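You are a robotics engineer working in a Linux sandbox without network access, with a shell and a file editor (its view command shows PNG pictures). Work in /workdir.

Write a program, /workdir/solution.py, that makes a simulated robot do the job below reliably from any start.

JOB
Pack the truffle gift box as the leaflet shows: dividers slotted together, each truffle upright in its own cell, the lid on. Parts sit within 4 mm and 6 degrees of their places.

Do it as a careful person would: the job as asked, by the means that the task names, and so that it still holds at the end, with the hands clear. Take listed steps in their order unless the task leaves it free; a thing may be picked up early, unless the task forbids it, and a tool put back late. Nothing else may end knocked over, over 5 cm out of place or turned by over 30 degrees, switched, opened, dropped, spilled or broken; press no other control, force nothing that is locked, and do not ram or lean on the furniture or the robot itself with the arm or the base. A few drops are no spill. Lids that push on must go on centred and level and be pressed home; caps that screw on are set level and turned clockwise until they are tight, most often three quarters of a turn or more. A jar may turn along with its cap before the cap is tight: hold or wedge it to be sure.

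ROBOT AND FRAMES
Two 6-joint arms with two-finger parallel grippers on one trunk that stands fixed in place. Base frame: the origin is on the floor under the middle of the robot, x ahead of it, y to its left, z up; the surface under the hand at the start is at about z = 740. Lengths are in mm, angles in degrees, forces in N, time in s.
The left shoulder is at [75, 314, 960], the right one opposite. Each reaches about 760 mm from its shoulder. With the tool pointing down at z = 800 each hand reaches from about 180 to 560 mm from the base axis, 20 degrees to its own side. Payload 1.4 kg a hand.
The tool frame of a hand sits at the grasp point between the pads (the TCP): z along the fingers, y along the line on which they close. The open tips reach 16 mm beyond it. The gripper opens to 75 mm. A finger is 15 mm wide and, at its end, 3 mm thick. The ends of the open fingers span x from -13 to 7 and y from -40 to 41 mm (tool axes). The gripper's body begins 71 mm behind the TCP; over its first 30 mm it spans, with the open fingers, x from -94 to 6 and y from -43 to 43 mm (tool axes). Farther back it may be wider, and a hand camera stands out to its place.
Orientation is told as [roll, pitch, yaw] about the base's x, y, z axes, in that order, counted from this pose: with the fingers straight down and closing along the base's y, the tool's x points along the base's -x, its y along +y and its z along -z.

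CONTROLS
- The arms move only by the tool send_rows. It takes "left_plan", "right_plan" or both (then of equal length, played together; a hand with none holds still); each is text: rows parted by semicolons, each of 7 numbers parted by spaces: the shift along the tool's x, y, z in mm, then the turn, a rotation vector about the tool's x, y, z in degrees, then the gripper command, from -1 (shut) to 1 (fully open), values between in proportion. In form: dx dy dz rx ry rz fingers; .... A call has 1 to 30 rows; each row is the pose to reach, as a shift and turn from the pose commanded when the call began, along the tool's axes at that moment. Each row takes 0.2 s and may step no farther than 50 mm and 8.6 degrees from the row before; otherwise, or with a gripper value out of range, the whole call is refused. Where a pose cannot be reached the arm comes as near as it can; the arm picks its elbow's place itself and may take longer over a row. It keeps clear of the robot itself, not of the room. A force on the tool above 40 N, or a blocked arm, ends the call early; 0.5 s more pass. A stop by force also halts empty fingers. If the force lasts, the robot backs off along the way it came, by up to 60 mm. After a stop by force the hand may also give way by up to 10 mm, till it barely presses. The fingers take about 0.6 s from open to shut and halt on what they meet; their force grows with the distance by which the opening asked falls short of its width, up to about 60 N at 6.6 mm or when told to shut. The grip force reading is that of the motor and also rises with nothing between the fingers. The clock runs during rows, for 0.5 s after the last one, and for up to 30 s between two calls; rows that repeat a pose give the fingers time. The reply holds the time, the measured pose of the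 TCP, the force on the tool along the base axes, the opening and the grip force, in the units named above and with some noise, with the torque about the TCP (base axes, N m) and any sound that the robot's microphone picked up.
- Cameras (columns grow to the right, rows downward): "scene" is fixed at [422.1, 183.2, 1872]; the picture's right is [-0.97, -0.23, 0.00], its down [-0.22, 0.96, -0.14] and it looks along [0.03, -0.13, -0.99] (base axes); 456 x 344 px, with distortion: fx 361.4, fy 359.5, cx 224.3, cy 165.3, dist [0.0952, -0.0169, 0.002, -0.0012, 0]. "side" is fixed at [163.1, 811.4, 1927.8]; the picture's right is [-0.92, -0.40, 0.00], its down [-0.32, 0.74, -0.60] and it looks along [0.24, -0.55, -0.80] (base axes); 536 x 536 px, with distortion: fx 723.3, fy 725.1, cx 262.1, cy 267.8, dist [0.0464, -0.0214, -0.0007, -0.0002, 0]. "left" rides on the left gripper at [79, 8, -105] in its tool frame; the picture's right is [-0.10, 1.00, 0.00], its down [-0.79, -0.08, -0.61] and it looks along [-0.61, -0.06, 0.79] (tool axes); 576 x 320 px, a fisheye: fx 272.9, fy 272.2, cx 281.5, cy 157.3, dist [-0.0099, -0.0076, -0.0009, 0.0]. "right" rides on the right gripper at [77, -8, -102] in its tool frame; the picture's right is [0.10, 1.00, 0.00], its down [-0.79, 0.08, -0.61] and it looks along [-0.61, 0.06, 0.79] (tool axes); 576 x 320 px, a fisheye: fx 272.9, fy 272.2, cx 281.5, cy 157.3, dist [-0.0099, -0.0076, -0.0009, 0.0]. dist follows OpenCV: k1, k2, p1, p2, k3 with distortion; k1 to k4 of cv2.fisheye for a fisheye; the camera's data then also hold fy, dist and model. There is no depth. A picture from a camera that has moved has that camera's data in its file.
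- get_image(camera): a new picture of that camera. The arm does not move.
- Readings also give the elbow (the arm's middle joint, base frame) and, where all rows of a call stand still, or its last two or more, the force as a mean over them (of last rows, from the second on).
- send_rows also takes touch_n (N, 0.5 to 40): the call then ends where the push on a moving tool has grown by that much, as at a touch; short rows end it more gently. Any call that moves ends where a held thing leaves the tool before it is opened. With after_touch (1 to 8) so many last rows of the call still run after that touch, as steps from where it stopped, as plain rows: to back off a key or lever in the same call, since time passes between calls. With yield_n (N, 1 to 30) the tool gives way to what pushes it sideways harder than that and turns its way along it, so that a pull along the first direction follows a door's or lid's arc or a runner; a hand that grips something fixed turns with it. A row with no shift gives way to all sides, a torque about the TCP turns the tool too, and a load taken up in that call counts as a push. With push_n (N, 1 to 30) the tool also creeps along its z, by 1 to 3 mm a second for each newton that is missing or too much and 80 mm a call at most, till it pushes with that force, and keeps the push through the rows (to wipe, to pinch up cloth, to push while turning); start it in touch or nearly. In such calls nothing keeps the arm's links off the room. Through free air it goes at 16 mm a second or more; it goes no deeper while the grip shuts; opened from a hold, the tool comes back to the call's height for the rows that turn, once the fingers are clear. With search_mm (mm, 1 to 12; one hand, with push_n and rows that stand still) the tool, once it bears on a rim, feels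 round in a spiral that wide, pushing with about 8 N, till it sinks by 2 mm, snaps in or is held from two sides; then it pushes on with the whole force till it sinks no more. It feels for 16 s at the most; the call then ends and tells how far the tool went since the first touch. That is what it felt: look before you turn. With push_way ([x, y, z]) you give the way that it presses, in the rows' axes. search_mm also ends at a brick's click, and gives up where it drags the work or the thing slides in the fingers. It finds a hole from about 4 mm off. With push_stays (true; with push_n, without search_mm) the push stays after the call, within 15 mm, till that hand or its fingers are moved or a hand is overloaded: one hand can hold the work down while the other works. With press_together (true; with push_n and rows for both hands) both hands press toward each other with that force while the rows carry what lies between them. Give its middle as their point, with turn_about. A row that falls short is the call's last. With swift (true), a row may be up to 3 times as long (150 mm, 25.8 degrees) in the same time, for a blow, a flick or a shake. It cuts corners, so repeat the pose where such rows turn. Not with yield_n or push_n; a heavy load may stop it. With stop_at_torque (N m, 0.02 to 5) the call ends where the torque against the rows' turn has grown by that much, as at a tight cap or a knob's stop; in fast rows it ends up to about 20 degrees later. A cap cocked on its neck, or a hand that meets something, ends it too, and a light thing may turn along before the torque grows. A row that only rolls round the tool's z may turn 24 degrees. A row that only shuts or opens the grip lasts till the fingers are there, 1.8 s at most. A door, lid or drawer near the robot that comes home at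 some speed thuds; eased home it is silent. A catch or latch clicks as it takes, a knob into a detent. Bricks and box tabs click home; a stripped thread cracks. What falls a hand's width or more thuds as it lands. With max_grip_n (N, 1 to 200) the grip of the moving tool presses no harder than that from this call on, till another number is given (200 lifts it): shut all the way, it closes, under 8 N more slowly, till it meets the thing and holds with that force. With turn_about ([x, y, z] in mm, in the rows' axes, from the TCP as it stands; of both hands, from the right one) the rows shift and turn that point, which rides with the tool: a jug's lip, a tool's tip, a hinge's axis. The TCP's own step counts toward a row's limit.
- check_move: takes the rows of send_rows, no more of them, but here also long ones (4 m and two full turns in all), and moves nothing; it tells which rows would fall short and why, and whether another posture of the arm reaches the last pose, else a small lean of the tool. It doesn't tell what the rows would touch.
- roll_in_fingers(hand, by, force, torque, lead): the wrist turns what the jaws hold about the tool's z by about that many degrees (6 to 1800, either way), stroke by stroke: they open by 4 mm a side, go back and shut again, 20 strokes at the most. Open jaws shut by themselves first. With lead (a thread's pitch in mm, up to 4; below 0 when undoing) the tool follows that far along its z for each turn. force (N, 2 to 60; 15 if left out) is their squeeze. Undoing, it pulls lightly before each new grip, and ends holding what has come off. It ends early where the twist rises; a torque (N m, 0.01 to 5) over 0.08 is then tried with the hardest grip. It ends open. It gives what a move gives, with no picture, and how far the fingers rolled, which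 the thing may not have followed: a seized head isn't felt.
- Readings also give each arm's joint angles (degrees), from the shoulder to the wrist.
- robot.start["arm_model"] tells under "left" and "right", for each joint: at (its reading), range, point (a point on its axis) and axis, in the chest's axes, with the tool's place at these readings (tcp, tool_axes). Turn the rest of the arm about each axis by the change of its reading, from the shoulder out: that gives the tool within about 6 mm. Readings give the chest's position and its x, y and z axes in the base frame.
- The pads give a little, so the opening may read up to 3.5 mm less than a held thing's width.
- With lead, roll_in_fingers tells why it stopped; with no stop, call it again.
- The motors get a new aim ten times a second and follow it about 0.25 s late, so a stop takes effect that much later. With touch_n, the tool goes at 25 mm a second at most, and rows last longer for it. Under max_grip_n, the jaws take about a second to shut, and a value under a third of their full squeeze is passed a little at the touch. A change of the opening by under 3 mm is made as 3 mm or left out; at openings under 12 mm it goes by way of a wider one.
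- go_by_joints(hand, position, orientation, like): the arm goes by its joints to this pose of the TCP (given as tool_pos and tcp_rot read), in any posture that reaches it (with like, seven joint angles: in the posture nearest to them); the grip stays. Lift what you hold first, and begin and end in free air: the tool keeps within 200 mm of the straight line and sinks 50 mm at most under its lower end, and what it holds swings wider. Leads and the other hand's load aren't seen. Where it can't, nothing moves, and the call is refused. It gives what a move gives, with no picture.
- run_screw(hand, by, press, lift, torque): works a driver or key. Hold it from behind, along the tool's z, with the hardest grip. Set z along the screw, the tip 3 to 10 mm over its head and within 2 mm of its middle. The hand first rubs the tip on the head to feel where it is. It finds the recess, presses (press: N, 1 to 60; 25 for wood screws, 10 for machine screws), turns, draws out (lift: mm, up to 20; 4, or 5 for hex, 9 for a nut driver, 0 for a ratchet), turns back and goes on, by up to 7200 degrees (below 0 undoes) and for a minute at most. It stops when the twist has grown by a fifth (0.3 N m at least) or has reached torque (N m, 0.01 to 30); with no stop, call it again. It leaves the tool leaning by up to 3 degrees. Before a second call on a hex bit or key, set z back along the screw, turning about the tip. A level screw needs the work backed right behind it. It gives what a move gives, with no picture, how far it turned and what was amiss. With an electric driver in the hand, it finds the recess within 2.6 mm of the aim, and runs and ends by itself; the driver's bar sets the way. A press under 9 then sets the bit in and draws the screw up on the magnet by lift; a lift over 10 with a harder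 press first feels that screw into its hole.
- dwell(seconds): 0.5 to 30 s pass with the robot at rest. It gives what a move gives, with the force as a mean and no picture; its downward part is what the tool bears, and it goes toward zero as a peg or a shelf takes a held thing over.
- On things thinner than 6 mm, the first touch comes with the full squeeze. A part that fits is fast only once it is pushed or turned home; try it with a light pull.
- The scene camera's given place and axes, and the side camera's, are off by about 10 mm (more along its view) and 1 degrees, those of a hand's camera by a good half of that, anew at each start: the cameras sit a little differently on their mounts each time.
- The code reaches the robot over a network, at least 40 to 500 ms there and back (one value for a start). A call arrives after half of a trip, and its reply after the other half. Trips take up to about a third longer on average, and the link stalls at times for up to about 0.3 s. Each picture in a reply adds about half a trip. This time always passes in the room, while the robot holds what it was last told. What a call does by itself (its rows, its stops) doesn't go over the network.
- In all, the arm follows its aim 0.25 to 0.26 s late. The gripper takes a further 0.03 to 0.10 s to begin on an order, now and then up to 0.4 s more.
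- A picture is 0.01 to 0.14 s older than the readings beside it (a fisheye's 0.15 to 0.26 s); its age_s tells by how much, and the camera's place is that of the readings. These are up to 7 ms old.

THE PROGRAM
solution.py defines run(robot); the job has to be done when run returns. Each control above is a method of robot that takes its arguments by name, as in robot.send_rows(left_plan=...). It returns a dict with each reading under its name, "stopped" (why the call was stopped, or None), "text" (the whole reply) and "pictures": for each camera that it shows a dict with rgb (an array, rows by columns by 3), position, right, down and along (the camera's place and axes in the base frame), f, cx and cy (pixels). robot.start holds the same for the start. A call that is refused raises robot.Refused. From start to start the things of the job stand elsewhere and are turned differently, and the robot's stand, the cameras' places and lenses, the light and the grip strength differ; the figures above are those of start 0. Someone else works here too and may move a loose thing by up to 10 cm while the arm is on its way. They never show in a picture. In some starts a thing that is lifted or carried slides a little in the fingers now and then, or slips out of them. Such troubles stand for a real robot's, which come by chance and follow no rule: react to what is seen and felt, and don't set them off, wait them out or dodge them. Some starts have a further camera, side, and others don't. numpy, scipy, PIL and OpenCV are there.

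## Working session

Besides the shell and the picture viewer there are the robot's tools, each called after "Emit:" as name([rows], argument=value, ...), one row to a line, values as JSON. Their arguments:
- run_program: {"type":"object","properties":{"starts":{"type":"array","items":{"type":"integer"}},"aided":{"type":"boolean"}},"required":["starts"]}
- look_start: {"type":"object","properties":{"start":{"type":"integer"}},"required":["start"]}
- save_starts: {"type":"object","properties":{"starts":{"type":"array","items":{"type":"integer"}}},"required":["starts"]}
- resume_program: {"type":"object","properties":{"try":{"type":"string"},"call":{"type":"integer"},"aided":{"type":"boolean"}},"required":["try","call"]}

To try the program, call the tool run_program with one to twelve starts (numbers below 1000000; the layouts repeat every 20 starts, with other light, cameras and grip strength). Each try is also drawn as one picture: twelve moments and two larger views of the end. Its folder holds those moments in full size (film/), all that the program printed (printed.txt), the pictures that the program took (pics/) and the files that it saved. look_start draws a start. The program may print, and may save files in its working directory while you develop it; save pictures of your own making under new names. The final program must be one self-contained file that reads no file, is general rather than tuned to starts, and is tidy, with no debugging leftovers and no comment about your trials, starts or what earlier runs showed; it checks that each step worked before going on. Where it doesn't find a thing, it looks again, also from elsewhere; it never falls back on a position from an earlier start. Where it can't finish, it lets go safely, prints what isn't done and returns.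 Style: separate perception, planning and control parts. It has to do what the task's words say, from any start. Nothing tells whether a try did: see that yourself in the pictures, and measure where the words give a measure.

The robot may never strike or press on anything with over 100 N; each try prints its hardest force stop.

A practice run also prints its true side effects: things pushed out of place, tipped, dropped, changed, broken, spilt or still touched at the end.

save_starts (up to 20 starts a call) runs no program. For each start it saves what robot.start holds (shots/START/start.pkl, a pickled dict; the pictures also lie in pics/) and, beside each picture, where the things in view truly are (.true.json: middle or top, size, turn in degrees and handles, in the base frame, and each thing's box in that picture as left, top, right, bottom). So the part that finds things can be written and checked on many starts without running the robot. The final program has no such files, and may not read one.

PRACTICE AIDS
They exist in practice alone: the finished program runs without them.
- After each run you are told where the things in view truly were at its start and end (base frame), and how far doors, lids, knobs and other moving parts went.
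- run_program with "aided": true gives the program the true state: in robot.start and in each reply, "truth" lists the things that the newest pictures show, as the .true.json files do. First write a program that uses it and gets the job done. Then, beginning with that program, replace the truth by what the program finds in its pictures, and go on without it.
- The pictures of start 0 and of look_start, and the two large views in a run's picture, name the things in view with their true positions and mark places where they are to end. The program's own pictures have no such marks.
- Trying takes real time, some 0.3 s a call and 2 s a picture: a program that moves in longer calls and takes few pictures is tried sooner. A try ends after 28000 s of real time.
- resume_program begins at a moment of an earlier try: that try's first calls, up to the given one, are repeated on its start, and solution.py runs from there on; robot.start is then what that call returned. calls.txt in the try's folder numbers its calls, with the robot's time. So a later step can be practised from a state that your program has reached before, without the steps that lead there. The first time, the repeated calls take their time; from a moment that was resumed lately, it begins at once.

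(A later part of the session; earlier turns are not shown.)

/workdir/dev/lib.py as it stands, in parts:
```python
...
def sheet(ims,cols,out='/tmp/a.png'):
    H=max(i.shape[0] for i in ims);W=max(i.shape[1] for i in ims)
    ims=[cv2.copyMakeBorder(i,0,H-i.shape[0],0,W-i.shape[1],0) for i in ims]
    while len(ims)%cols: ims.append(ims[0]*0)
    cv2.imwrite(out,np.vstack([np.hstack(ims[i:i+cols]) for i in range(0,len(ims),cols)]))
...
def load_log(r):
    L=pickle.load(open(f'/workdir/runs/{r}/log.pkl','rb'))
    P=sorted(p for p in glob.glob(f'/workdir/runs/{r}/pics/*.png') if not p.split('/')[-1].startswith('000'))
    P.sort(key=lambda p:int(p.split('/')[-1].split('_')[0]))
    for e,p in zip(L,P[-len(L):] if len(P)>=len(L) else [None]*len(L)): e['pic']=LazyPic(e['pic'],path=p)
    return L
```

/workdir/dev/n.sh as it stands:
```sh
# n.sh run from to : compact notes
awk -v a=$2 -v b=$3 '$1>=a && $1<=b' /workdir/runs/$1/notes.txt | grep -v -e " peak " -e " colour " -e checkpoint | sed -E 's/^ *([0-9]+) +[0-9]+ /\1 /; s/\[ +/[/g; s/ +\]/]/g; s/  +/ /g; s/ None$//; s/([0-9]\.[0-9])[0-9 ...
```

View /workdir/runs/039_start1004/film.png

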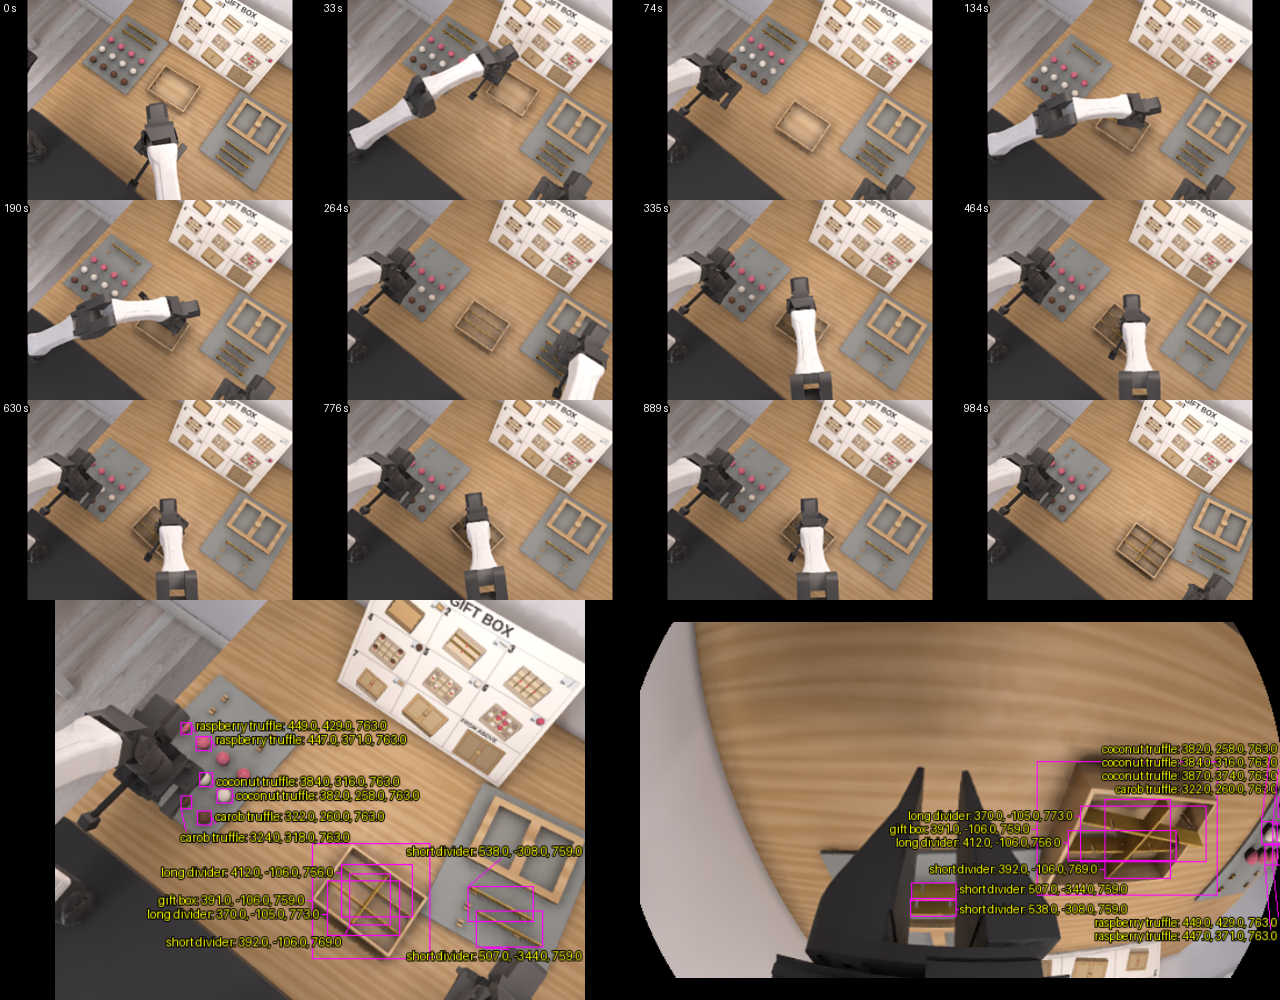

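```bash
cd /workdir; sh dev/n.sh 039_start1004 344 700 150 | grep -v -e " fit " -e flavour -e stance | grep -e TROUB -e offset -e level -e card -e "locate.*None" -e survey -e " bar "| head -90; cat src/80_job.py
```

```text
344 TROUBLE place a short divider the short divider doesn't go home
346 card 15.0 4.2 71.84
354 card 4.7 7.5 80.71
356 level [0. -0. -0.3 -0.5 -0.1 0.] []
362 offset [1.1 0.9 3.6 -0.0 -0.4 0.2] [] []
364 offset [0.9 0.7 1.1 -0.1 -0.3 0.2] [] []
366 offset [0.9 0.3 -0.9 0.1 -0.1 0.0] [] []
372 offset [0.6 -0.3 10.6 -0.0 0.1 0.1] [] []
375 card 14.5 5.8 84.55
377 level [-0. -0. -0.0 -0.3 0.1 -0.] []
383 offset [0.8 2.0 4.1 0.4 -0.3 1.2] [] []
385 offset [0.8 0.5 -0.4 0.2 -0.2 0.] [] []
391 offset [0.6 -0.4 10.3 -0.0 0.1 0.0] [] []
394 card 10.5 4.0 80.35
396 level [0. 0. 0.1 -0.1 0.4 -0.] []
402 offset [1. 1.6 3.2 0.4 -0.4 0.8] [] []
404 offset [0.9 1.5 0.2 -0. 0.0 0.1] [] []
406 offset [1.0 0.3 -1.4 0.1 -0.2 0.0] [] []
412 offset [1.4 -1.2 12.4 -0.0 -0.4 0.0] [] []
415 card 11.7 4.9 82.38
417 level [0. 0. 0.0 -0.2 0.0 -0.] []
423 offset [0.8 1.8 3.2 0.4 -0.4 1.1] [] []
425 offset [0.8 1.1 0.1 0.0 0.1 0.3] [] []
427 offset [0.8 0.2 0.3 -0.0 0.0 -0.0] [] []
433 offset [0.6 -0.0 10.5 -0.3 0.3 0.0] [] []
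436 card 11.0 11.0 80.49
438 level [0. 0. 0.2 -0.5 0.1 -0.] []
444 offset [0.9 2.7 3.0 0.3 -0.4 0.7] [] []
446 offset [0.9 1.0 1.2 0.4 -0.2 0.1] [] []
448 offset [0.9 -0.0 0.1 -0.0 -0.0 0.0] [] []
454 offset [1.4 -2.5 12.7 -0.3 -0.0 -0.0] [] []
457 card 10.5 5.1 81.77
459 level [-0. -0. -0.3 -0.0 0.3 -0.] []
465 offset [1.1 2.8 3.9 0.3 -0.5 0.7] [] []
467 offset [1. 0.8 -0.1 0.3 -0.4 0.2] [] []
469 offset [0.9 0.2 0.1 -0.0 0.0 0.1] [] []
476 offset [0.5 0.5 10.0 -0.2 0.4 0.1] [] []
477 TROUBLE place a short divider the short divider doesn't go home
479 card 11.2 5.9 71.90
487 card 4.7 4.9 81.53
489 level [-0. -0. -0.1 -0.4 0.0 -0.] []
495 offset [1.0 1.6 3.8 0.0 -0.7 0.6] [] []
497 offset [0.9 0.6 -0.6 -0.3 -0.2 0.0] [] []
504 offset [0.5 -0.1 10.0 -0.4 0.1 -0.0] [] []
507 card 13.5 6.9 82.96
509 level [0. 0. 0.2 -0.3 0.4 -0.] []
515 offset [0.9 2.6 4.1 0.1 -0.5 0.7] [] []
517 offset [0.9 0.7 -0.1 -0.1 -0.1 0.4] [] []
519 offset [0.9 0.0 -0.1 0.0 -0.1 0.0] [] []
525 offset [0.6 -0.7 10.2 -0.2 0.3 0.0] [] []
528 card 1.7 6.8 82.15
530 level [0.0 0.0 2.5 -0.1 0.3 -0.] []
536 offset [1.3 2.2 3.2 0.1 -0.5 1.2] [] []
538 offset [0.9 0.8 0.5 0.0 -0.3 -0.0] [] []
543 offset [1.4 -0.5 15.1 -0.0 -0.4 -0.1] [] []
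546 card 5.0 5.5 81.91
548 level [0.0 0.0 2.9 -0.1 0.7 -0.] []
554 offset [1.4 1.8 2.6 0.3 -0.2 0.9] [] []
556 offset [0.9 0.4 0.8 0.1 -0.3 0.1] [] []
561 offset [0.8 0.2 16.2 -0.3 -0.1 0.1] [] []
564 card 16.5 5.4 83.92
566 level [0.0 0.0 3.2 -0.1 0.9 -0.] []
572 offset [0.9 46.9 4.4 1.3 0.2 5.4] [] []
574 TROUBLE place a short divider the box has moved
576 card -2.0 71.6 93.99
595 card 0.0 35.1 83.12
597 level [-0. 0.0 1.4 -0.2 -0.0 0.] []
603 offset [-1.0 46.5 3.5 1.0 0.6 4.5] [] []
606 offset [0.2 45.6 2.8 3.2 1.2 -2.0] [] []
608 TROUBLE place a short divider the box has moved
610 card -0.2 88.4 97.01
629 card 0.0 70.9 84.14
631 level [-0.0 -0. -1.3 -0.1 0.8 -0.] []
637 offset [-0.0 46.7 4.9 1.9 -0.0 3.2] [] []
639 offset [0.4 47.7 2.2 1.0 -0.3 0.5] [] []
642 TROUBLE place a short divider the box has moved


class Packer:
    """The job, step by step. A step that runs into trouble is begun again after a fresh look round."""

    TRIES = 5

    def __init__(self, robot):
        self.robot = robot
        self.left, self.right = self.arms = [Arm(robot, hand) for hand in ("left", "right")]
        self.box, self.lid = Site("box", BOX), Site("lid", LID)
        self.trays = {arm: Site(arm.hand + " tray", TRAY) for arm in self.arms}
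        self.box_at_hand = self.troubled = False
        self.steps = self.plan()

    def plan(self):
        """The steps, as (name, function, its arguments)."""
        return ([("wake the %s arm" % arm.hand, wake, arm) for arm in (self.right, self.left)]
                + [("find the box, the lid and the trays", self.take_overview)]
                + [("calibrate the %s arm" % arm.hand, self.calibrate, arm) for arm in self.arms]
                + [("place a " + kind, self.place_card, kind, place) for kind, place in DIVIDERS]
                + [("place a %s truffle" % kind, self.place_truffle, kind, place) for kind, place in TRUFFLES]
                + [("push the %s tray back" % arm.hand, self.tidy, arm) for arm in self.arms]
                + [("check the truffles", self.inspect), ("put the lid on", self.close_box)])

    def work(self):
        """Goes through the steps, and returns the names of those that aren't done."""
        undone = []
        while self.steps:
            checkpoint(self)
            name, step, *arguments = self.steps[0]
            if not any(self.attempt(name, step, arguments) for _ in range(self.TRIES)):
                if self.carrier or step not in (self.tidy, self.inspect):
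                    break
                undone.append(name)
            self.steps.pop(0)
        return undone + [name for name, *_ in self.steps]

    def attempt(self, name, step, arguments):
        try:
            if self.troubled:
                self.recover()
            step(*arguments)
            self.troubled = False
        except Trouble as trouble:
            print("Trouble (%s): %s" % (name, trouble))
            note("TROUBLE", name, trouble)
            self.troubled = True
        return not self.troubled

    @property
    def carrier(self):
        """The arm that holds something, if any."""
        return next((arm for arm in self.arms if arm.load), None)

    def use(self, arm):
        """Gives the work space to this arm."""
        for other in self.arms:
            if other is not arm:
                other.park()
        return arm

    def recover(self):
        """Clears the hands, and forgets what may have changed."""
        for arm in self.arms:
            if not arm.load and arm.asked_opening < 14:
                arm.fingers(arm.opening + 4 if arm.opening > 16 else 16)
            arm.park()
            if arm.load:
                check_load(arm, arm.eye.view())
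            self.trays[arm].things = []
        self.box_at_hand = False
        self.take_overview()

    def take_overview(self):
        """Finds the sites with the fixed cameras."""
        for arm in self.arms:
            arm.park()
        sites = {"box": self.box, "lid": self.lid, "left": self.trays[self.left], "right": self.trays[self.right]}
        for camera in ("scene", "side", "scene"):
            if sites and camera in self.robot.start["pictures"]:
                for name, found in overview(View(self.robot.get_image(camera=camera)["pictures"][camera])).items():
                    if found is not None and name in sites:
                        sites.pop(name).take_hint(found)
        for site in sites.values():
            if site.pose is None:
                raise Trouble("can't find the " + site.name)

    def bring_box(self):
        """Makes sure that the box stands at the work place."""
        for _ in range(4):
            if self.box_at_hand:
                return
            arm = self.use(self.right if self.left.load else self.left)
            find(arm, self.box)
            self.box_at_hand = at_work_place(self.box, 32, 14)
            if not self.box_at_hand:
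                fetch_box(arm, self.box)
        raise Trouble("the box doesn't come along")

    def calibrate(self, arm):
        self.bring_box()
        calibrate(self.use(arm), self.box)

    def choose(self, kind):
        """The nearest loose part of this kind, and the arm that has it on its tray."""
        def choices():
            return [(arm, thing) for arm, tray in self.trays.items() for thing in tray.things if thing.kind == kind]

        for arm in sorted(self.arms, key=lambda arm: len(self.trays[arm].things)):
            if not choices():
                survey(self.use(arm), self.trays[arm], self.box, self.lid)
        if not choices():
            raise Trouble("can't find a " + kind)
        return min(choices(), key=lambda choice: self.trays[choice[0]].distance(choice[1]))

    def packed(self, kind, place):
        upright = [thing for thing in self.box.things if thing.kind == kind and thing.shape not in TOPPLED]
        return next((thing for thing in upright if np.linalg.norm((thing.place - place)[:3, 3]) < 12), None)

    def rescue(self, arm, site, truffle):
        tray = self.trays[arm]
        rescue(self.use(arm), site, truffle, tray, [self.box, self.lid, *self.trays.values()])
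        survey(arm, tray, self.box, self.lid)

    def gather_strays(self):
        """Takes stock of the box, and brings truffles that have gone astray in or near it to a tray."""
        arm = self.use(self.left)
        for _ in range(4):
            survey_box(self.box, look_into(arm, self.box, ROUND_BOX), self.trays.values())
            packed = [self.packed(kind, place) for kind, place in TRUFFLES]
            strays = [truffle for truffle in self.box.truffles if truffle not in packed]
            note("strays", tell(self.box), len(strays))
            if not strays:
                return
            if not self.trays[arm].things:
                survey(arm, self.trays[arm], self.box, self.lid)
            self.rescue(arm, self.box, max(strays, key=lambda truffle: truffle.place[2, 3]))

    def ready_truffle(self, kind):
        """Like choose. A truffle that lies, or stands where the hand has no room, is looked at again and then set right."""
        for looks in range(5):
            arm, truffle = self.choose(kind)
            if is_ready(arm, self.trays[arm], truffle, self.box):
                return arm, truffle
            if looks:
                self.rescue(arm, self.trays[arm], truffle)
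            else:
                survey(self.use(arm), self.trays[arm], self.box, self.lid)
        raise Trouble("can't stand a %s up" % kind)

    def place_card(self, kind, place):
        """Brings a divider from its tray to its place in the box, unless it is there."""
        self.bring_box()
        if self.troubled and not self.carrier and not self.packed(kind, place):
            find_seated(self.box, look_into(self.use(self.left), self.box), kind, place)
        if not self.packed(kind, place):
            arm, card = (self.carrier, self.carrier.load) if self.carrier else self.choose(kind)
            if not self.use(arm).load:
                pull_tray(arm, self.trays[arm], card)
                take_card(arm, self.trays[arm], card)
            set_card(arm, self.box, facing_on(self.box, place, -45 * arm.side))

    def place_truffle(self, kind, place):
        """The same for a truffle."""
        if self.carrier and self.carrier.load.kind != kind:
            put_back(self.carrier)
        self.bring_box()
        if self.troubled and not self.carrier and not self.packed(kind, place):
            self.gather_strays()
        if not self.packed(kind, place):
            arm, truffle = (self.carrier, self.carrier.load) if self.carrier else self.ready_truffle(kind)
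            place = facing_on(self.box, place, -45 * arm.side)
            if not self.use(arm).load:
                take_truffle(arm, self.trays[arm], truffle, place)
            set_truffle(arm, self.box, place)

    def tidy(self, arm):
        tray = self.trays[arm]
        if tray.home is not None:
            return_tray(self.use(arm), tray)

    def inspect(self):
        """Looks at all truffles once more, and sets right those that are missing or off their places."""
        for _ in range(4):
            for kind, place in TRUFFLES:
                self.place_truffle(kind, place)
            views = look_into(self.use(self.left), self.box)
            for _, place in TRUFFLES:
                check_cell(self.box, views, place)
            parts = [(self.packed(kind, place), place) for kind, place in TRUFFLES]
            note("inspect", *["%+.1f,%+.1f" % tuple(t.place[:2, 3] - p[:2, 3]) if t else None for t, p in parts])
            if not all(truffle for truffle, _ in parts):
                raise Trouble("a truffle is missing from its cell")
            askew = [(truffle, place) for truffle, place in parts if apart(truffle.place, place) > TOLERANCE]
            if not askew:
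                return
            for truffle, cell in askew:
                centre_truffle(self.left, self.box, truffle, cell)
        raise Trouble("a truffle stays off its place")

    def close_box(self):
        arm, watcher = self.right, self.left
        if not arm.load:
            if apart(self.lid.pose, self.box.last_seen) < BOX_SIZE[1]:
                self.box.pose, self.lid.pose = self.box.last_seen, at_height(self.lid.pose, TABLE_Z + WINDOW)
                watch_box(watcher, self.box)
                if is_closed(watcher, self.box):
                    return
            find(self.use(arm), self.lid)
            take_lid(arm, self.lid)
        self.bring_box()
        watch_box(watcher, self.box)
        see_box(watcher, self.box)
        set_lid(arm, watcher, self.box)

    def withdraw(self):
        for arm in sorted(self.arms, key=lambda arm: arm.load is not None):
            with suppress(Trouble):
                if arm.load:
                    put_back(arm)
            with suppress(Trouble):
                arm.let_go(max(arm.opening + 3, 16) if arm.asked_opening < 14 else arm.asked_opening)
                arm.park()


def run(robot):
    packer = Packer(robot)
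    undone = packer.work()
    packer.withdraw()
    for name in undone:
        print("Not done:", name)
```

```bash
cd /workdir; cat > /tmp/v.py <<'E'
import sys; sys.path.insert(0,'dev')
from lib import *
import glob
fs=sorted(glob.glob('runs/039_start1004/pics/*_right.png'))
print([f.split('/')[-1][:3] for f in fs][:90])
E
python /tmp/v.py; sed -n 80,140p dev/lib.py
```

```text
['000', '004', '007', '009', '048', '049', '052', '054', '196', '199', '201', '203', '205', '213', '215', '217', '220', '224', '226', '236', '241', '243', '251', '253', '256', '259', '261', '270', '272', '275', '277', '281', '284', '286', '288', '295', '299', '301', '304', '307', '309', '311', '318', '321', '323', '326', '329', '332', '339', '342', '344', '347', '351', '353', '355', '361', '364', '366', '369', '373', '375', '377', '383', '386', '392', '394', '396', '399', '403', '405', '407', '413', '416', '418', '421', '425', '427', '433', '436', '438', '441', '444', '446', '449', '455', '458', '460', '463', '466', '468']
PAL=np.array([(40,70,140),(255,255,255),(180,80,255),(200,0,0),(120,200,120),(60,160,60),(0,220,220)],np.uint8)
def patch_ims(site,view,t,S=100):
    c,eye=apply(t.place,Truffle.CENTRE),view.pose[:3,3]; tw=unit(eye-c); ac=unit(np.cross((0,0,1),tw)); up=np.cross(tw,ac)
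    g=np.linspace(-24,24,S); P=c+g[None,:,None]*ac-g[:,None,None]*up
    col,sh=view.sample(P); m=materials(view,P); lab=PAL[m.argmax(-1)]*m.any(-1)[...,None]
    im=np.clip(col[...,::-1]*1.5,0,255).astype(np.uint8).copy(); lab=lab.astype(np.uint8)
    e=t.shape.outline(apply(inverse(t.place),eye)).moved(t.place).points; e=eye+(e-eye)*(np.linalg.norm(eye-c)/((eye-e)@tw))[:,None]
    for p in e:
        x,y=int(round(((p-c)@ac+24)/48*(S-1))),int(round((24-(p-c)@up)/48*(S-1)))
        if 0<=x<S and 0<=y<S: im[y,x]=(0,255,0)
    return [im,lab]

for _k, _s in enumerate(TOPPLED): globals()['TOPPLED_%d' % _k] = _s
class _P: pass

class LazyPic(dict):
    def __missing__(s,k):
        if k!='rgb': raise KeyError(k)
        return cv2.imread(s['path'])[...,::-1].copy()
def load_log(r):
    L=pickle.load(open(f'/workdir/runs/{r}/log.pkl','rb'))
    P=sorted(p for p in glob.glob(f'/workdir/runs/{r}/pics/*.png') if not p.split('/')[-1].startswith('000'))
    P.sort(key=lambda p:int(p.split('/')[-1].split('_')[0]))
    for e,p in zip(L,P[-len(L):] if len(P)>=len(L) else [None]*len(L)): e['pic']=LazyPic(e['pic'],path=p)
    return L
```

```bash
cd /workdir; cat > /tmp/v.py <<'E'
import sys; sys.path.insert(0,'dev')
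from lib import *
L=load_log('039_start1004')
print(L[0].keys())
E=[e for e in L if e['cam']=='right']
print([e.get('call') for e in E][:60])
E
python /tmp/v.py; sed -n 1,130p src/25_shapes.py; cat src/60_arm.py
```

```text
dict_keys(['n', 'cam', 'pic', 'truth', 'read', 'state'])
[None, None, None, None, None, None, None, None, None, None, None, None, None, None, None, None, None, None, None, None, None, None, None, None, None, None, None, None, None, None, None, None, None, None, None, None, None, None, None, None, None, None, None, None, None, None, None, None, None, None, None, None, None, None, None, None, None, None, None, None]


# ======================================================================
# The things of the job, each in its own frame: origin under its middle, x along it
# ======================================================================

TABLE_Z = 740.0
TRAY_SIZE = np.array([154.8, 124.6, 8.0])       # half length, half width, height
BOX_SIZE = np.array([88.5, 67.5, 39.0])
BOX_WALL = 5.0
RIB_TOP = 27.0
CELL = 42.0
LID_SIZE = np.array([93.4, 72.7, 13.5])
LID_SKIRT = 9.0
KNOB_RADIUS, KNOB_FOOT, KNOB_TOP = 11.8, 22.0, 36.0
CARD_HEIGHT, CARD_THICKNESS = 22.0, 2.0
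GOLD_BLOOM = 0.6                               # how much thicker a card looks in pictures
TRUFFLE_RADIUS, TRUFFLE_MIDDLE = 14.8, 15.2
CUP_FOOT, CUP_RIM, CUP_HEIGHT = 11.0, 14.5, 13.0
FINGERTIP = 16.0


class Edges:
    """Sample points on edges, with each edge's direction and the way to its brighter side, if known."""

    def __init__(self, points=(), tangents=(), brighter=(0, 0, 0)):
        self.points = np.reshape(np.asarray(points, float), (-1, 3))
        self.tangents = np.reshape(np.asarray(tangents, float), (-1, 3))
        self.brighter = np.zeros_like(self.points) + brighter

    @staticmethod
    def line(corners, spacing=3.0, brighter=(0, 0, 0)):
        edges = Edges()
        corners = np.asarray(corners, float)
        for a, b in zip(corners[:-1], corners[1:]):
            count = max(1, int(round(np.linalg.norm(b - a) / spacing)))
            shares = (np.arange(count)[:, None] + 0.5) / count
            edges += Edges(a + shares * (b - a), np.tile(unit(b - a), (count, 1)), brighter)
        return edges

    @staticmethod
    def rectangle(x, y, z, inside=0, spacing=3.0):
        """A level rectangle; inside is 1 where it is brighter within, -1 where darker."""
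        edges = Edges.line([(-x, -y, z), (x, -y, z), (x, y, z), (-x, y, z), (-x, -y, z)], spacing)
        return Edges(edges.points, edges.tangents, inside * np.cross(UP, edges.tangents))

    def __add__(self, other):
        return Edges(np.vstack([self.points, other.points]), np.vstack([self.tangents, other.tangents]),
                     np.vstack([self.brighter, other.brighter]))

    def __getitem__(self, chosen):
        return Edges(self.points[chosen], self.tangents[chosen], self.brighter[chosen])

    def __len__(self):
        return len(self.points)

    def moved(self, T):
        return Edges(apply(T, self.points), rotate(T, self.tangents), rotate(T, self.brighter))

    def facing(self, eye):
        """The same edges, directed so that their normals in a picture point to the brighter side."""
        side = (np.cross(self.points - eye, self.tangents) * self.brighter).sum(1)
        return Edges(self.points, np.where(side[:, None] < 0, -self.tangents, self.tangents), self.brighter)

    @property
    def signed(self):
        return self.brighter.any(1)


class Shape:
    """A thing's edges, and the blocks that make up its body."""

    def __init__(self, edges, blocks):
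        self.edges, self.blocks = edges, blocks

    def outline(self, eye):
        return self.edges

    def hides(self, points, eye):
        hidden = np.zeros(len(points), bool)
        ray = np.where(np.abs(points - eye) < 1e-9, 1e-9, points - eye)
        for low, high in self.blocks:
            a, b = (np.add(low, 0.15) - eye) / ray, (np.add(high, -0.15) - eye) / ray
            enters, leaves = np.minimum(a, b).max(1), np.maximum(a, b).min(1)
            hidden |= (enters < leaves) & (enters < 1) & (leaves > 0)
        return hidden


def block(x, y, foot, top):
    return (-x, -y, foot), (x, y, top)


def uprights(x, y, foot, top, spacing=3.0):
    return sum((Edges.line([(s * x, t * y, foot), (s * x, t * y, top)], spacing) for s in (1, -1) for t in (1, -1)), Edges())


class Tray(Shape):
    def __init__(self):
        x, y, z = TRAY_SIZE
        super().__init__(Edges.rectangle(x, y, z - 0.6, 1, 6), [block(x, y, 0, z - 0.6)])

    def outline(self, eye):
        outward = np.cross(self.edges.tangents, UP)
        near = ((eye - self.edges.points) * outward).sum(1) > 0
        return self.edges[~near] + self.edges[near].moved(shift(z=1.5 - TRAY_SIZE[2]))


class Box(Shape):
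    def __init__(self):
        x, y, z = BOX_SIZE
        u, v = x - BOX_WALL, y - BOX_WALL
        edges = (Edges.rectangle(x, y, z) + Edges.rectangle(u, v, z, -1) + Edges.rectangle(u, v, BOX_WALL, 0, 5)
                 + Edges.rectangle(x, y, 0, 1, 4) + uprights(x, y, 0, z) + uprights(u, v, BOX_WALL, z))
        for end in (u - 3, 3 - u):
            for middle in (CELL / 2, -CELL / 2):
                for side in (1, -1):
                    rib = [(end, middle + 1.6 * side, h) for h in (BOX_WALL + 2, RIB_TOP - 3)]
                    edges += Edges.line(rib, 3, (0, side, 0))
        super().__init__(edges, [((-x, -y, 0), (x, -v, z)), ((-x, v, 0), (x, y, z)), ((-x, -y, 0), (-u, y, z)),
                                 ((u, -y, 0), (x, y, z)), block(x, y, 0, BOX_WALL)])


class Divider(Shape):
    def __init__(self, length, slots, slots_up):
        self.half = length / 2
        y, top = CARD_THICKNESS / 2, CARD_HEIGHT
        whole = [(-self.half, self.half)]
        slot_sides = [slot + side for slot in slots for side in (-2.5, 2.5)]
        self.stretches = stops = np.sort([*whole[0]] + slot_sides).reshape(-1, 2)
        self.tops = sum((Edges.line([(a, 0, top), (b, 0, top)]) for a, b in (stops if slots_up else whole)), Edges())


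# ======================================================================
# Control
# ======================================================================

class Trouble(Exception):
    """A step that could not be done."""


class Arm:
    """One arm. Callers give true poses; the readings differ from them by errors that the eye finds."""

    OPEN = 74.8

    def __init__(self, robot, hand):
        self.robot, self.hand = robot, hand
        self.side = 1 if hand == "left" else -1
        self.chain = Kinematics(self.side)
        self.set_errors(np.zeros(3), np.zeros(3))
        self._take(robot.start)
        self.aim = self.read_pose
        self.asked_opening = self.OPEN
        self.eye = Eye(robot, self)
        self.load = self.site = None

    def _take(self, reply):
        turned = Rotation.from_euler("xyz", reply[self.hand + "_tcp_rot"], degrees=True).as_matrix()
        self.read_pose = pose(reply[self.hand + "_tool_pos"], turned @ FINGERS_DOWN)
        self.opening = reply[self.hand + "_gripper_width"]
        self.force = np.array(reply[self.hand + "_ft_force"])
        self.reply = reply

    def _call(self, control, **arguments):
        try:
            self._take(control(**arguments))
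        except self.robot.Refused as refusal:
            raise Trouble("the %s arm refused: %s" % (self.hand, refusal))

    def set_errors(self, wrist, drift):
        self.offsets = np.concatenate([np.zeros(3), wrist])
        self.drift, self.lean = np.array(drift, float), np.eye(3)
        self.corrections = {}

    def attend(self, site):
        """The errors differ with the posture, so each site keeps its own corrections."""
        self.corrections[self.site] = self.drift, self.lean
        self.site = site
        self.drift, self.lean = self.corrections.get(site, (self.drift, self.lean))

    def correct(self, change):
        self.drift = self.drift + change[:3]
        self.lean = rot(change[3:]) @ self.lean

    def true_pose(self, read):
        T = self.chain.forward(self.chain.solve(read)[0] + self.offsets)
        return pose(T[:3, 3] + self.drift, self.lean @ T[:3, :3])

    def joints_for(self, T):
        q, spare = self.chain.solve(pose(T[:3, 3] - self.drift, self.lean.T @ T[:3, :3]))
        return q - self.offsets, spare

    def reaches(self, T, spare=12.0):
        """Whether the pose leaves the elbow bent, both as it is read and as it truly is."""
        q, left = self.joints_for(T)
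        return min(left, self.chain.solve(T)[1]) >= spare and bool(np.all((q > self.chain.LOW) & (q < self.chain.HIGH)))

    @property
    def pose(self):
        return self.true_pose(self.read_pose)

    @property
    def goal(self):
        """Where the tool would be if nothing touched it."""
        return self.true_pose(self.aim)

    def swing_to(self, goal):
        """A long move through free air, by the joints."""
        read = self.chain.forward(self.joints_for(goal)[0])
        angles = Rotation.from_matrix(read[:3, :3] @ FINGERS_DOWN).as_euler("xyz", degrees=True)
        self._call(self.robot.go_by_joints, hand=self.hand, position=read[:3, 3].tolist(), orientation=angles.tolist())
        self.aim = read if np.linalg.norm(difference(read, self.read_pose)) < 10 else self.read_pose

    def _path(self, goals, step):
        """Poses as read, row by row: the tool goes straight while the wrist turns evenly.

        A nearly straight elbow has to bend fast for a small step, which makes the arm sway; there the rows are shorter.
        """
        here, path, shares = self.goal, [], np.linspace(0, 1, 13)
        for goal in goals:
            start, end = self.joints_for(here)[0], self.joints_for(goal)[0]
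            change = difference(goal, here)

            def joints_at(share):
                R = self.true_pose(self.chain.forward(start + share * (end - start)))[:3, :3]
                return self.joints_for(pose(here[:3, 3] + share * change[:3], R))[0]

            turning = max(np.linalg.norm(change[3:]), abs(end[5] + end[0] - start[5] - start[0]))
            plain = max(np.linalg.norm(change[:3]) / step, turning / min(6.0, step / 2.5), 0.5)
            bending = np.abs(np.diff([joints_at(share)[2] for share in shares])) / 10
            rows = np.cumsum([0, *np.maximum(plain * shares[1], bending)])
            ends = np.linspace(0, rows[-1], int(np.ceil(rows[-1])) + 1)[1:]
            path += [self.chain.forward(joints_at(share)) for share in np.interp(ends, rows, shares)]
            here = goal
        return path

    def move(self, *goals, step=35.0, opening=None, rest=2, touching=False, **options):
        """Goes through the goals; touching tells that the hand may end short of them.

        A move that ends in free air also corrects the estimate of where the motors aim.
        """
        path = self._path(goals, step) or [self.aim]
        path += [path[-1]] * rest
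        if opening is not None:
            self.asked_opening = opening
        while path:
            part, path = path[:28], path[28:]
            fingers = np.clip(2 * self.asked_opening / self.OPEN - 1, -1, 1)
            rows = [" ".join("%.3f" % v for v in (*untwist(inverse(self.aim) @ T), fingers)) for T in part]
            self._call(self.robot.send_rows, **{self.hand + "_plan": "; ".join(rows)}, **options)
            self.aim = part[-1]
            miss = difference(self.read_pose, self.aim)
            note("move", self.hand, self.pose[:3, 3], miss, self.force, self.opening, self.reply["stopped"])
            if self.reply["stopped"]:
                self.aim = self.read_pose
                if "left the tool" in self.reply["stopped"]:
                    self.load = None
                raise Trouble("the %s arm was stopped: %s" % (self.hand, self.reply["stopped"]))
        if goals and not touching:
            if miss[2] > 3 and self.force[2] > 9:
                raise Trouble("the %s hand came down on something" % self.hand)
            short = np.linalg.norm(miss[:3])
            self.aim = displaced(self.aim, miss * (0.5 if short < 6 else 1.0))
            if short > 25:
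                raise Trouble("the %s arm doesn't get there" % self.hand)

    def settle(self, goal, within=0.7, tries=4):
        """Goes to the goal and works off what the joints' friction leaves."""
        for _ in range(tries):
            self.move(goal, step=15.0, rest=1)
            miss = difference(self.pose, goal)
            if np.linalg.norm(miss[:3]) < within and np.linalg.norm(miss[3:]) < 0.6 * within:
                break

    def rise(self, by, **options):
        self.move(shift(z=by) @ self.goal, **options)

    def steered_to(self, goal):
        """Where to aim so that the tool gets to the goal, if it trails its aim as it does now."""
        return goal @ inverse(self.pose) @ self.goal

    def sink(self, most):
        """Goes on down in short steps till something bears the tool."""
        free = np.clip(self.force[2], 0.5, 2.5)
        for _ in range(int(most / 3)):
            self.rise(-3, touching=True)
            if self.force[2] > free + 3:
                break

    def fingers(self, opening, rest=3, **options):
        self.move(opening=opening, rest=rest, **options)

    def grip(self, site, thing, force):
        """Shuts the fingers on a thing of the site."""
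        self.fingers(0, rest=7, max_grip_n=force)
        site.things = [other for other in site.things if other is not thing]
        self.load, thing.source = thing, site

    def let_go(self, opening):
        self.fingers(opening)
        self.load = None

    def park(self):
        """Goes up and back to the arm's own side, unless it is there."""
        here, goal = self.goal, parking_pose(self.side)
        if np.linalg.norm(difference(self.pose, goal)) > 20:
            self.move(at_height(here, max(here[2, 3], TABLE_Z + 110)), goal)

    def see(self, site, *spreads, **options):
        """Finds the site. A look that fails or corrects the hand by much is repeated: the arm may have swayed."""
        for _ in range(2):
            before = self.pose
            view = self.eye.look(site, spreads or (NEAR, FAR), **options)
            change = difference(self.pose, before)
            if view and abs(change[2]) < 4.5 and np.linalg.norm(change[3:]) < 1.3:
                break
        if not view:
            raise Trouble("lost sight of the " + site.name)
        return view

    def carrying_to(self, place):
        """The tool pose that has the load at this place."""
        return place @ inverse(self.load.held)
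```

```bash
cd /workdir; cat > /tmp/v.py <<'E'
import sys; sys.path.insert(0,'dev')
from lib import *
L=load_log('039_start1004')
E={e['n']:e for e in L if e['cam']=='right'}
print(sorted(E)[:70])
ims=[]
for n in [204,205,217,218,228,236,238,241,260,281]:
    k=min(E,key=lambda m:abs(m-n))
    im=E[k]['pic']['rgb'][::-1,::-1,::-1].copy()
    im=cv2.resize(im[20:260,90:460],None,fx=1.7,fy=1.7,interpolation=cv2.INTER_CUBIC)
    cv2.putText(im,str(k),(5,20),0,0.7,(0,255,255),2)
    ims.append(im)
sheet([ims[i] for i in (1,3,4,5,6,7)],2)
E
python /tmp/v.py; sed -n 130,175p src/25_shapes.py; sed -n 1,90p src/55_plan.py
```

```text
[4, 6, 8, 39, 40, 42, 44, 168, 170, 172, 174, 176, 183, 185, 187, 190, 193, 195, 205, 209, 211, 218, 220, 223, 226, 228, 236, 238, 241, 243, 246, 249, 251, 253, 260, 263, 265, 268, 271, 273, 275, 281, 284, 286, 289, 292, 294, 301, 304, 306, 309, 312, 314, 316, 322, 325, 327, 330, 333, 335, 337, 343, 346, 352, 354, 356, 359, 362, 364, 366]
        self.tops = sum((Edges.line([(a, 0, top), (b, 0, top)]) for a, b in (stops if slots_up else whole)), Edges())
        self.feet = sum((Edges.line([(a, 0, 0), (b, 0, 0)]) for a, b in (whole if slots_up else stops)), Edges())
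        super().__init__(Edges(), [block(self.half, y, 0, top)])

    def outline(self, eye):
        edges = Edges()
        for side in np.array([0.5, -0.5]) * (CARD_THICKNESS + GOLD_BLOOM):
            shows = eye[1] / side > 1
            line = self.feet if shows else self.tops
            edges += Edges(line.points + (0, side, 0), line.tangents, (0, -side, 0))
            for end in (self.half, -self.half):
                if shows != (eye[0] / end > 1) and abs(eye[1]) > 0.15 * eye[2]:
                    edges += Edges.line([(end, side, 1), (end, side, CARD_HEIGHT - 1)], 2.5, (-end, 0, 0))
        for end in (self.half, -self.half) if abs(eye[1]) < 0.2 * eye[2] else ():
            z = 0 if eye[0] / end > 1 else CARD_HEIGHT
            edges += Edges.line([(end, -0.3, z), (end, 0.3, z)], 0.12, (-end, 0, 0))
        return edges


class Seated(Shape):
    """A divider in the box, where its bright top shows best."""

    def __init__(self, divider):
        y = (CARD_THICKNESS + GOLD_BLOOM) / 2
        lines = [Edges.line([(a, side * y, CARD_HEIGHT), (b, side * y, CARD_HEIGHT)], 3, (0, -side, 0))
                 for a, b in divider.stretches for side in (1, -1)]
        super().__init__(sum(lines, Edges()), divider.blocks)


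class Lid(Shape):
    def __init__(self):
        x, y, z = LID_SIZE
        frame, bar = 15.4, 10.0
        pane = (x - frame - bar) / 2
        edges = Edges.rectangle(x, y, z, 1) + Edges.rectangle(x, y, 0, 0, 5) + uprights(x, y, 0, z)
        for side in (1, -1):
            edges += Edges.rectangle(pane, y - frame, z).moved(shift(side * (bar + pane)))
        super().__init__(edges, [block(x, y, 0, z), block(9, 9, z, KNOB_TOP - 1)])

    def outline(self, eye):
        across = unit(np.cross(eye, UP)) * KNOB_RADIUS
        sides = [Edges.line([side * across + (0, 0, z) for z in (KNOB_FOOT, KNOB_TOP - 3)], 2) for side in (1, -1)]
        return sum(sides, self.edges)


class Truffle(Shape):


# ======================================================================
# Planning
# ======================================================================

WORK_PLACE = (400.0, 10.0)
TOLERANCE = 2.6                               # a truffle that is seen farther off is centred anew
CLEAR = BOX_SIZE[2] + 36                      # a carried card's foot above the table
HOVER = RIB_TOP + 2.5                         # the same, just before it meets a slot
IN_CELL = 2 * TRUFFLE_RADIUS + 1.5            # an opening that frees a truffle and still fits a cell
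AROUND = 46.0                                 # an opening that goes round a free-standing truffle
PITCHES = (20, 0, 38, -22)                    # the last two have the camera or the gripper's body just over the box
RELEASE = (1.2, 0.0, 5.5)                     # where a truffle is let go: high, so that the open fingers don't wedge
IN_PLANE = np.array([1, 0, 1, 0, 1, 0])        # how a card can move between the pads
WINDOW = (RIB_TOP + BOX_SIZE[2]) / 2          # between the dividers' tops and the box's rim

# Places from which to look at the box: ahead, aside, height, yaw.
INTO_CELLS = [(-20, 45, 100, -30), (-20, -45, 100, 30)]
ROUND_BOX = [(-110, -60, 150, 35), (-170, 40, 130, -15), (40, 0, 130, 0)] + INTO_CELLS
# The same for a tray. Each survey shifts them otherwise, so that the fingers hide other parts of it.
ROUND_TRAY = np.array([(-90, 50, 130, -45), (-125, 0, 130, 0), (-90, -50, 130, 45)])
SURVEY_SHIFTS = [(0, 0, 0, 0), (40, 25, 0, 0), (40, -25, 0, 0), (0, 35, 25, -10), (0, -35, 25, 10), (65, 0, 15, 0)]

# The leaflet: the parts in their order, as (kind, place in the box's frame).
PATTERN = {"carob": [(1.5, 1), (-1.5, 1), (1.5, -1), (-1.5, -1)],
           "coconut": [(1.5, 0), (-1.5, 0), (0.5, 1), (-0.5, -1)],
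           "raspberry": [(0.5, 0), (-0.5, 0), (-0.5, 1), (0.5, -1)]}
DIVIDERS = ([("long divider", flat_pose(0, v * CELL, BOX_WALL, 0)) for v in (0.5, -0.5)]
            + [("short divider", flat_pose(u * CELL, 0, BOX_WALL, 90)) for u in (0, 1, -1)])
TRUFFLES = [(kind, flat_pose(u * CELL, v * CELL, BOX_WALL, 90 if v else 0)) for kind in PATTERN for u, v in PATTERN[kind]]


def parking_pose(side):
    return tool_pose((280, 310 * side, TABLE_Z + 130))


def at_work_place(box, within, turned):
    return np.hypot(*(box.pose[:2, 3] - WORK_PLACE)) < within and abs(wrap(heading(box.pose) - 90, 180)) < turned


def bearing(arm, T):
    x, y = T[:2, 3] - arm.chain.root[:2]
    return np.degrees(np.arctan2(y, x))


def facing(T, direction):
    """The pose of a thing that is alike end for end, with its x axis as near to the direction as can be."""
    return T @ turn(z=180) if abs(wrap(heading(T) - direction)) > 90 else T


def facing_on(site, place, direction):
    return inverse(site.pose) @ facing(site.pose @ place, direction)


def tips_at(point, yaw=0.0, pitch=0.0, roll=0.0):
    """The tool pose that has its fingertips at the point."""
    return tool_pose(point, yaw, pitch, roll) @ shift(z=-FINGERTIP)


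def least_lean(arm, make, most=45):
    """Of the poses make(angle), that with the least angle which the arm reaches."""
    return next((make(angle) for angle in range(0, most, 2) if arm.reaches(make(angle))), make(most))


def viewpoint(arm, site, ahead, aside, height, yaw=0.0, pitch=10.0):
    """A tool pose near the site, told as the arm faces it."""
    frame = flat_pose(*site.pose[:2, 3], TABLE_Z, bearing(arm, site.pose))
    return least_lean(arm, lambda more: frame @ tool_pose((ahead, aside, height), yaw, pitch + more))


def watching_pose(arm, box):
    """Beside the box, clear of the other hand."""
    x, y = box.pose[:2, 3]
    return tool_pose((x - 10, y + 185 * arm.side, TABLE_Z + 125), -25 * arm.side, 16)


def wall_grip(arm, end, depth):
    """The tool pose that pinches the box's wall at this end, in that end's frame."""
    wall = (BOX_SIZE[0] - BOX_WALL / 2, 0, BOX_SIZE[2] - depth)
    return inverse(end) @ least_lean(arm, lambda pitch: end @ tips_at(wall, -90 * arm.side, 18 + pitch))


def card_grip(card, along=0.0, depth=9.0, pitch=0.0, roll=0.0):
    """The tool pose whose fingers straddle a standing card's top."""
    return card @ shift(along, 0, CARD_HEIGHT - depth / 2) @ tips_at((0, 0, 0), 0, pitch, roll) @ shift(z=depth / 2)


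def card_pinch(shape):
    """How a card is held, in its own frame; the end next to the camera stays in view."""
```

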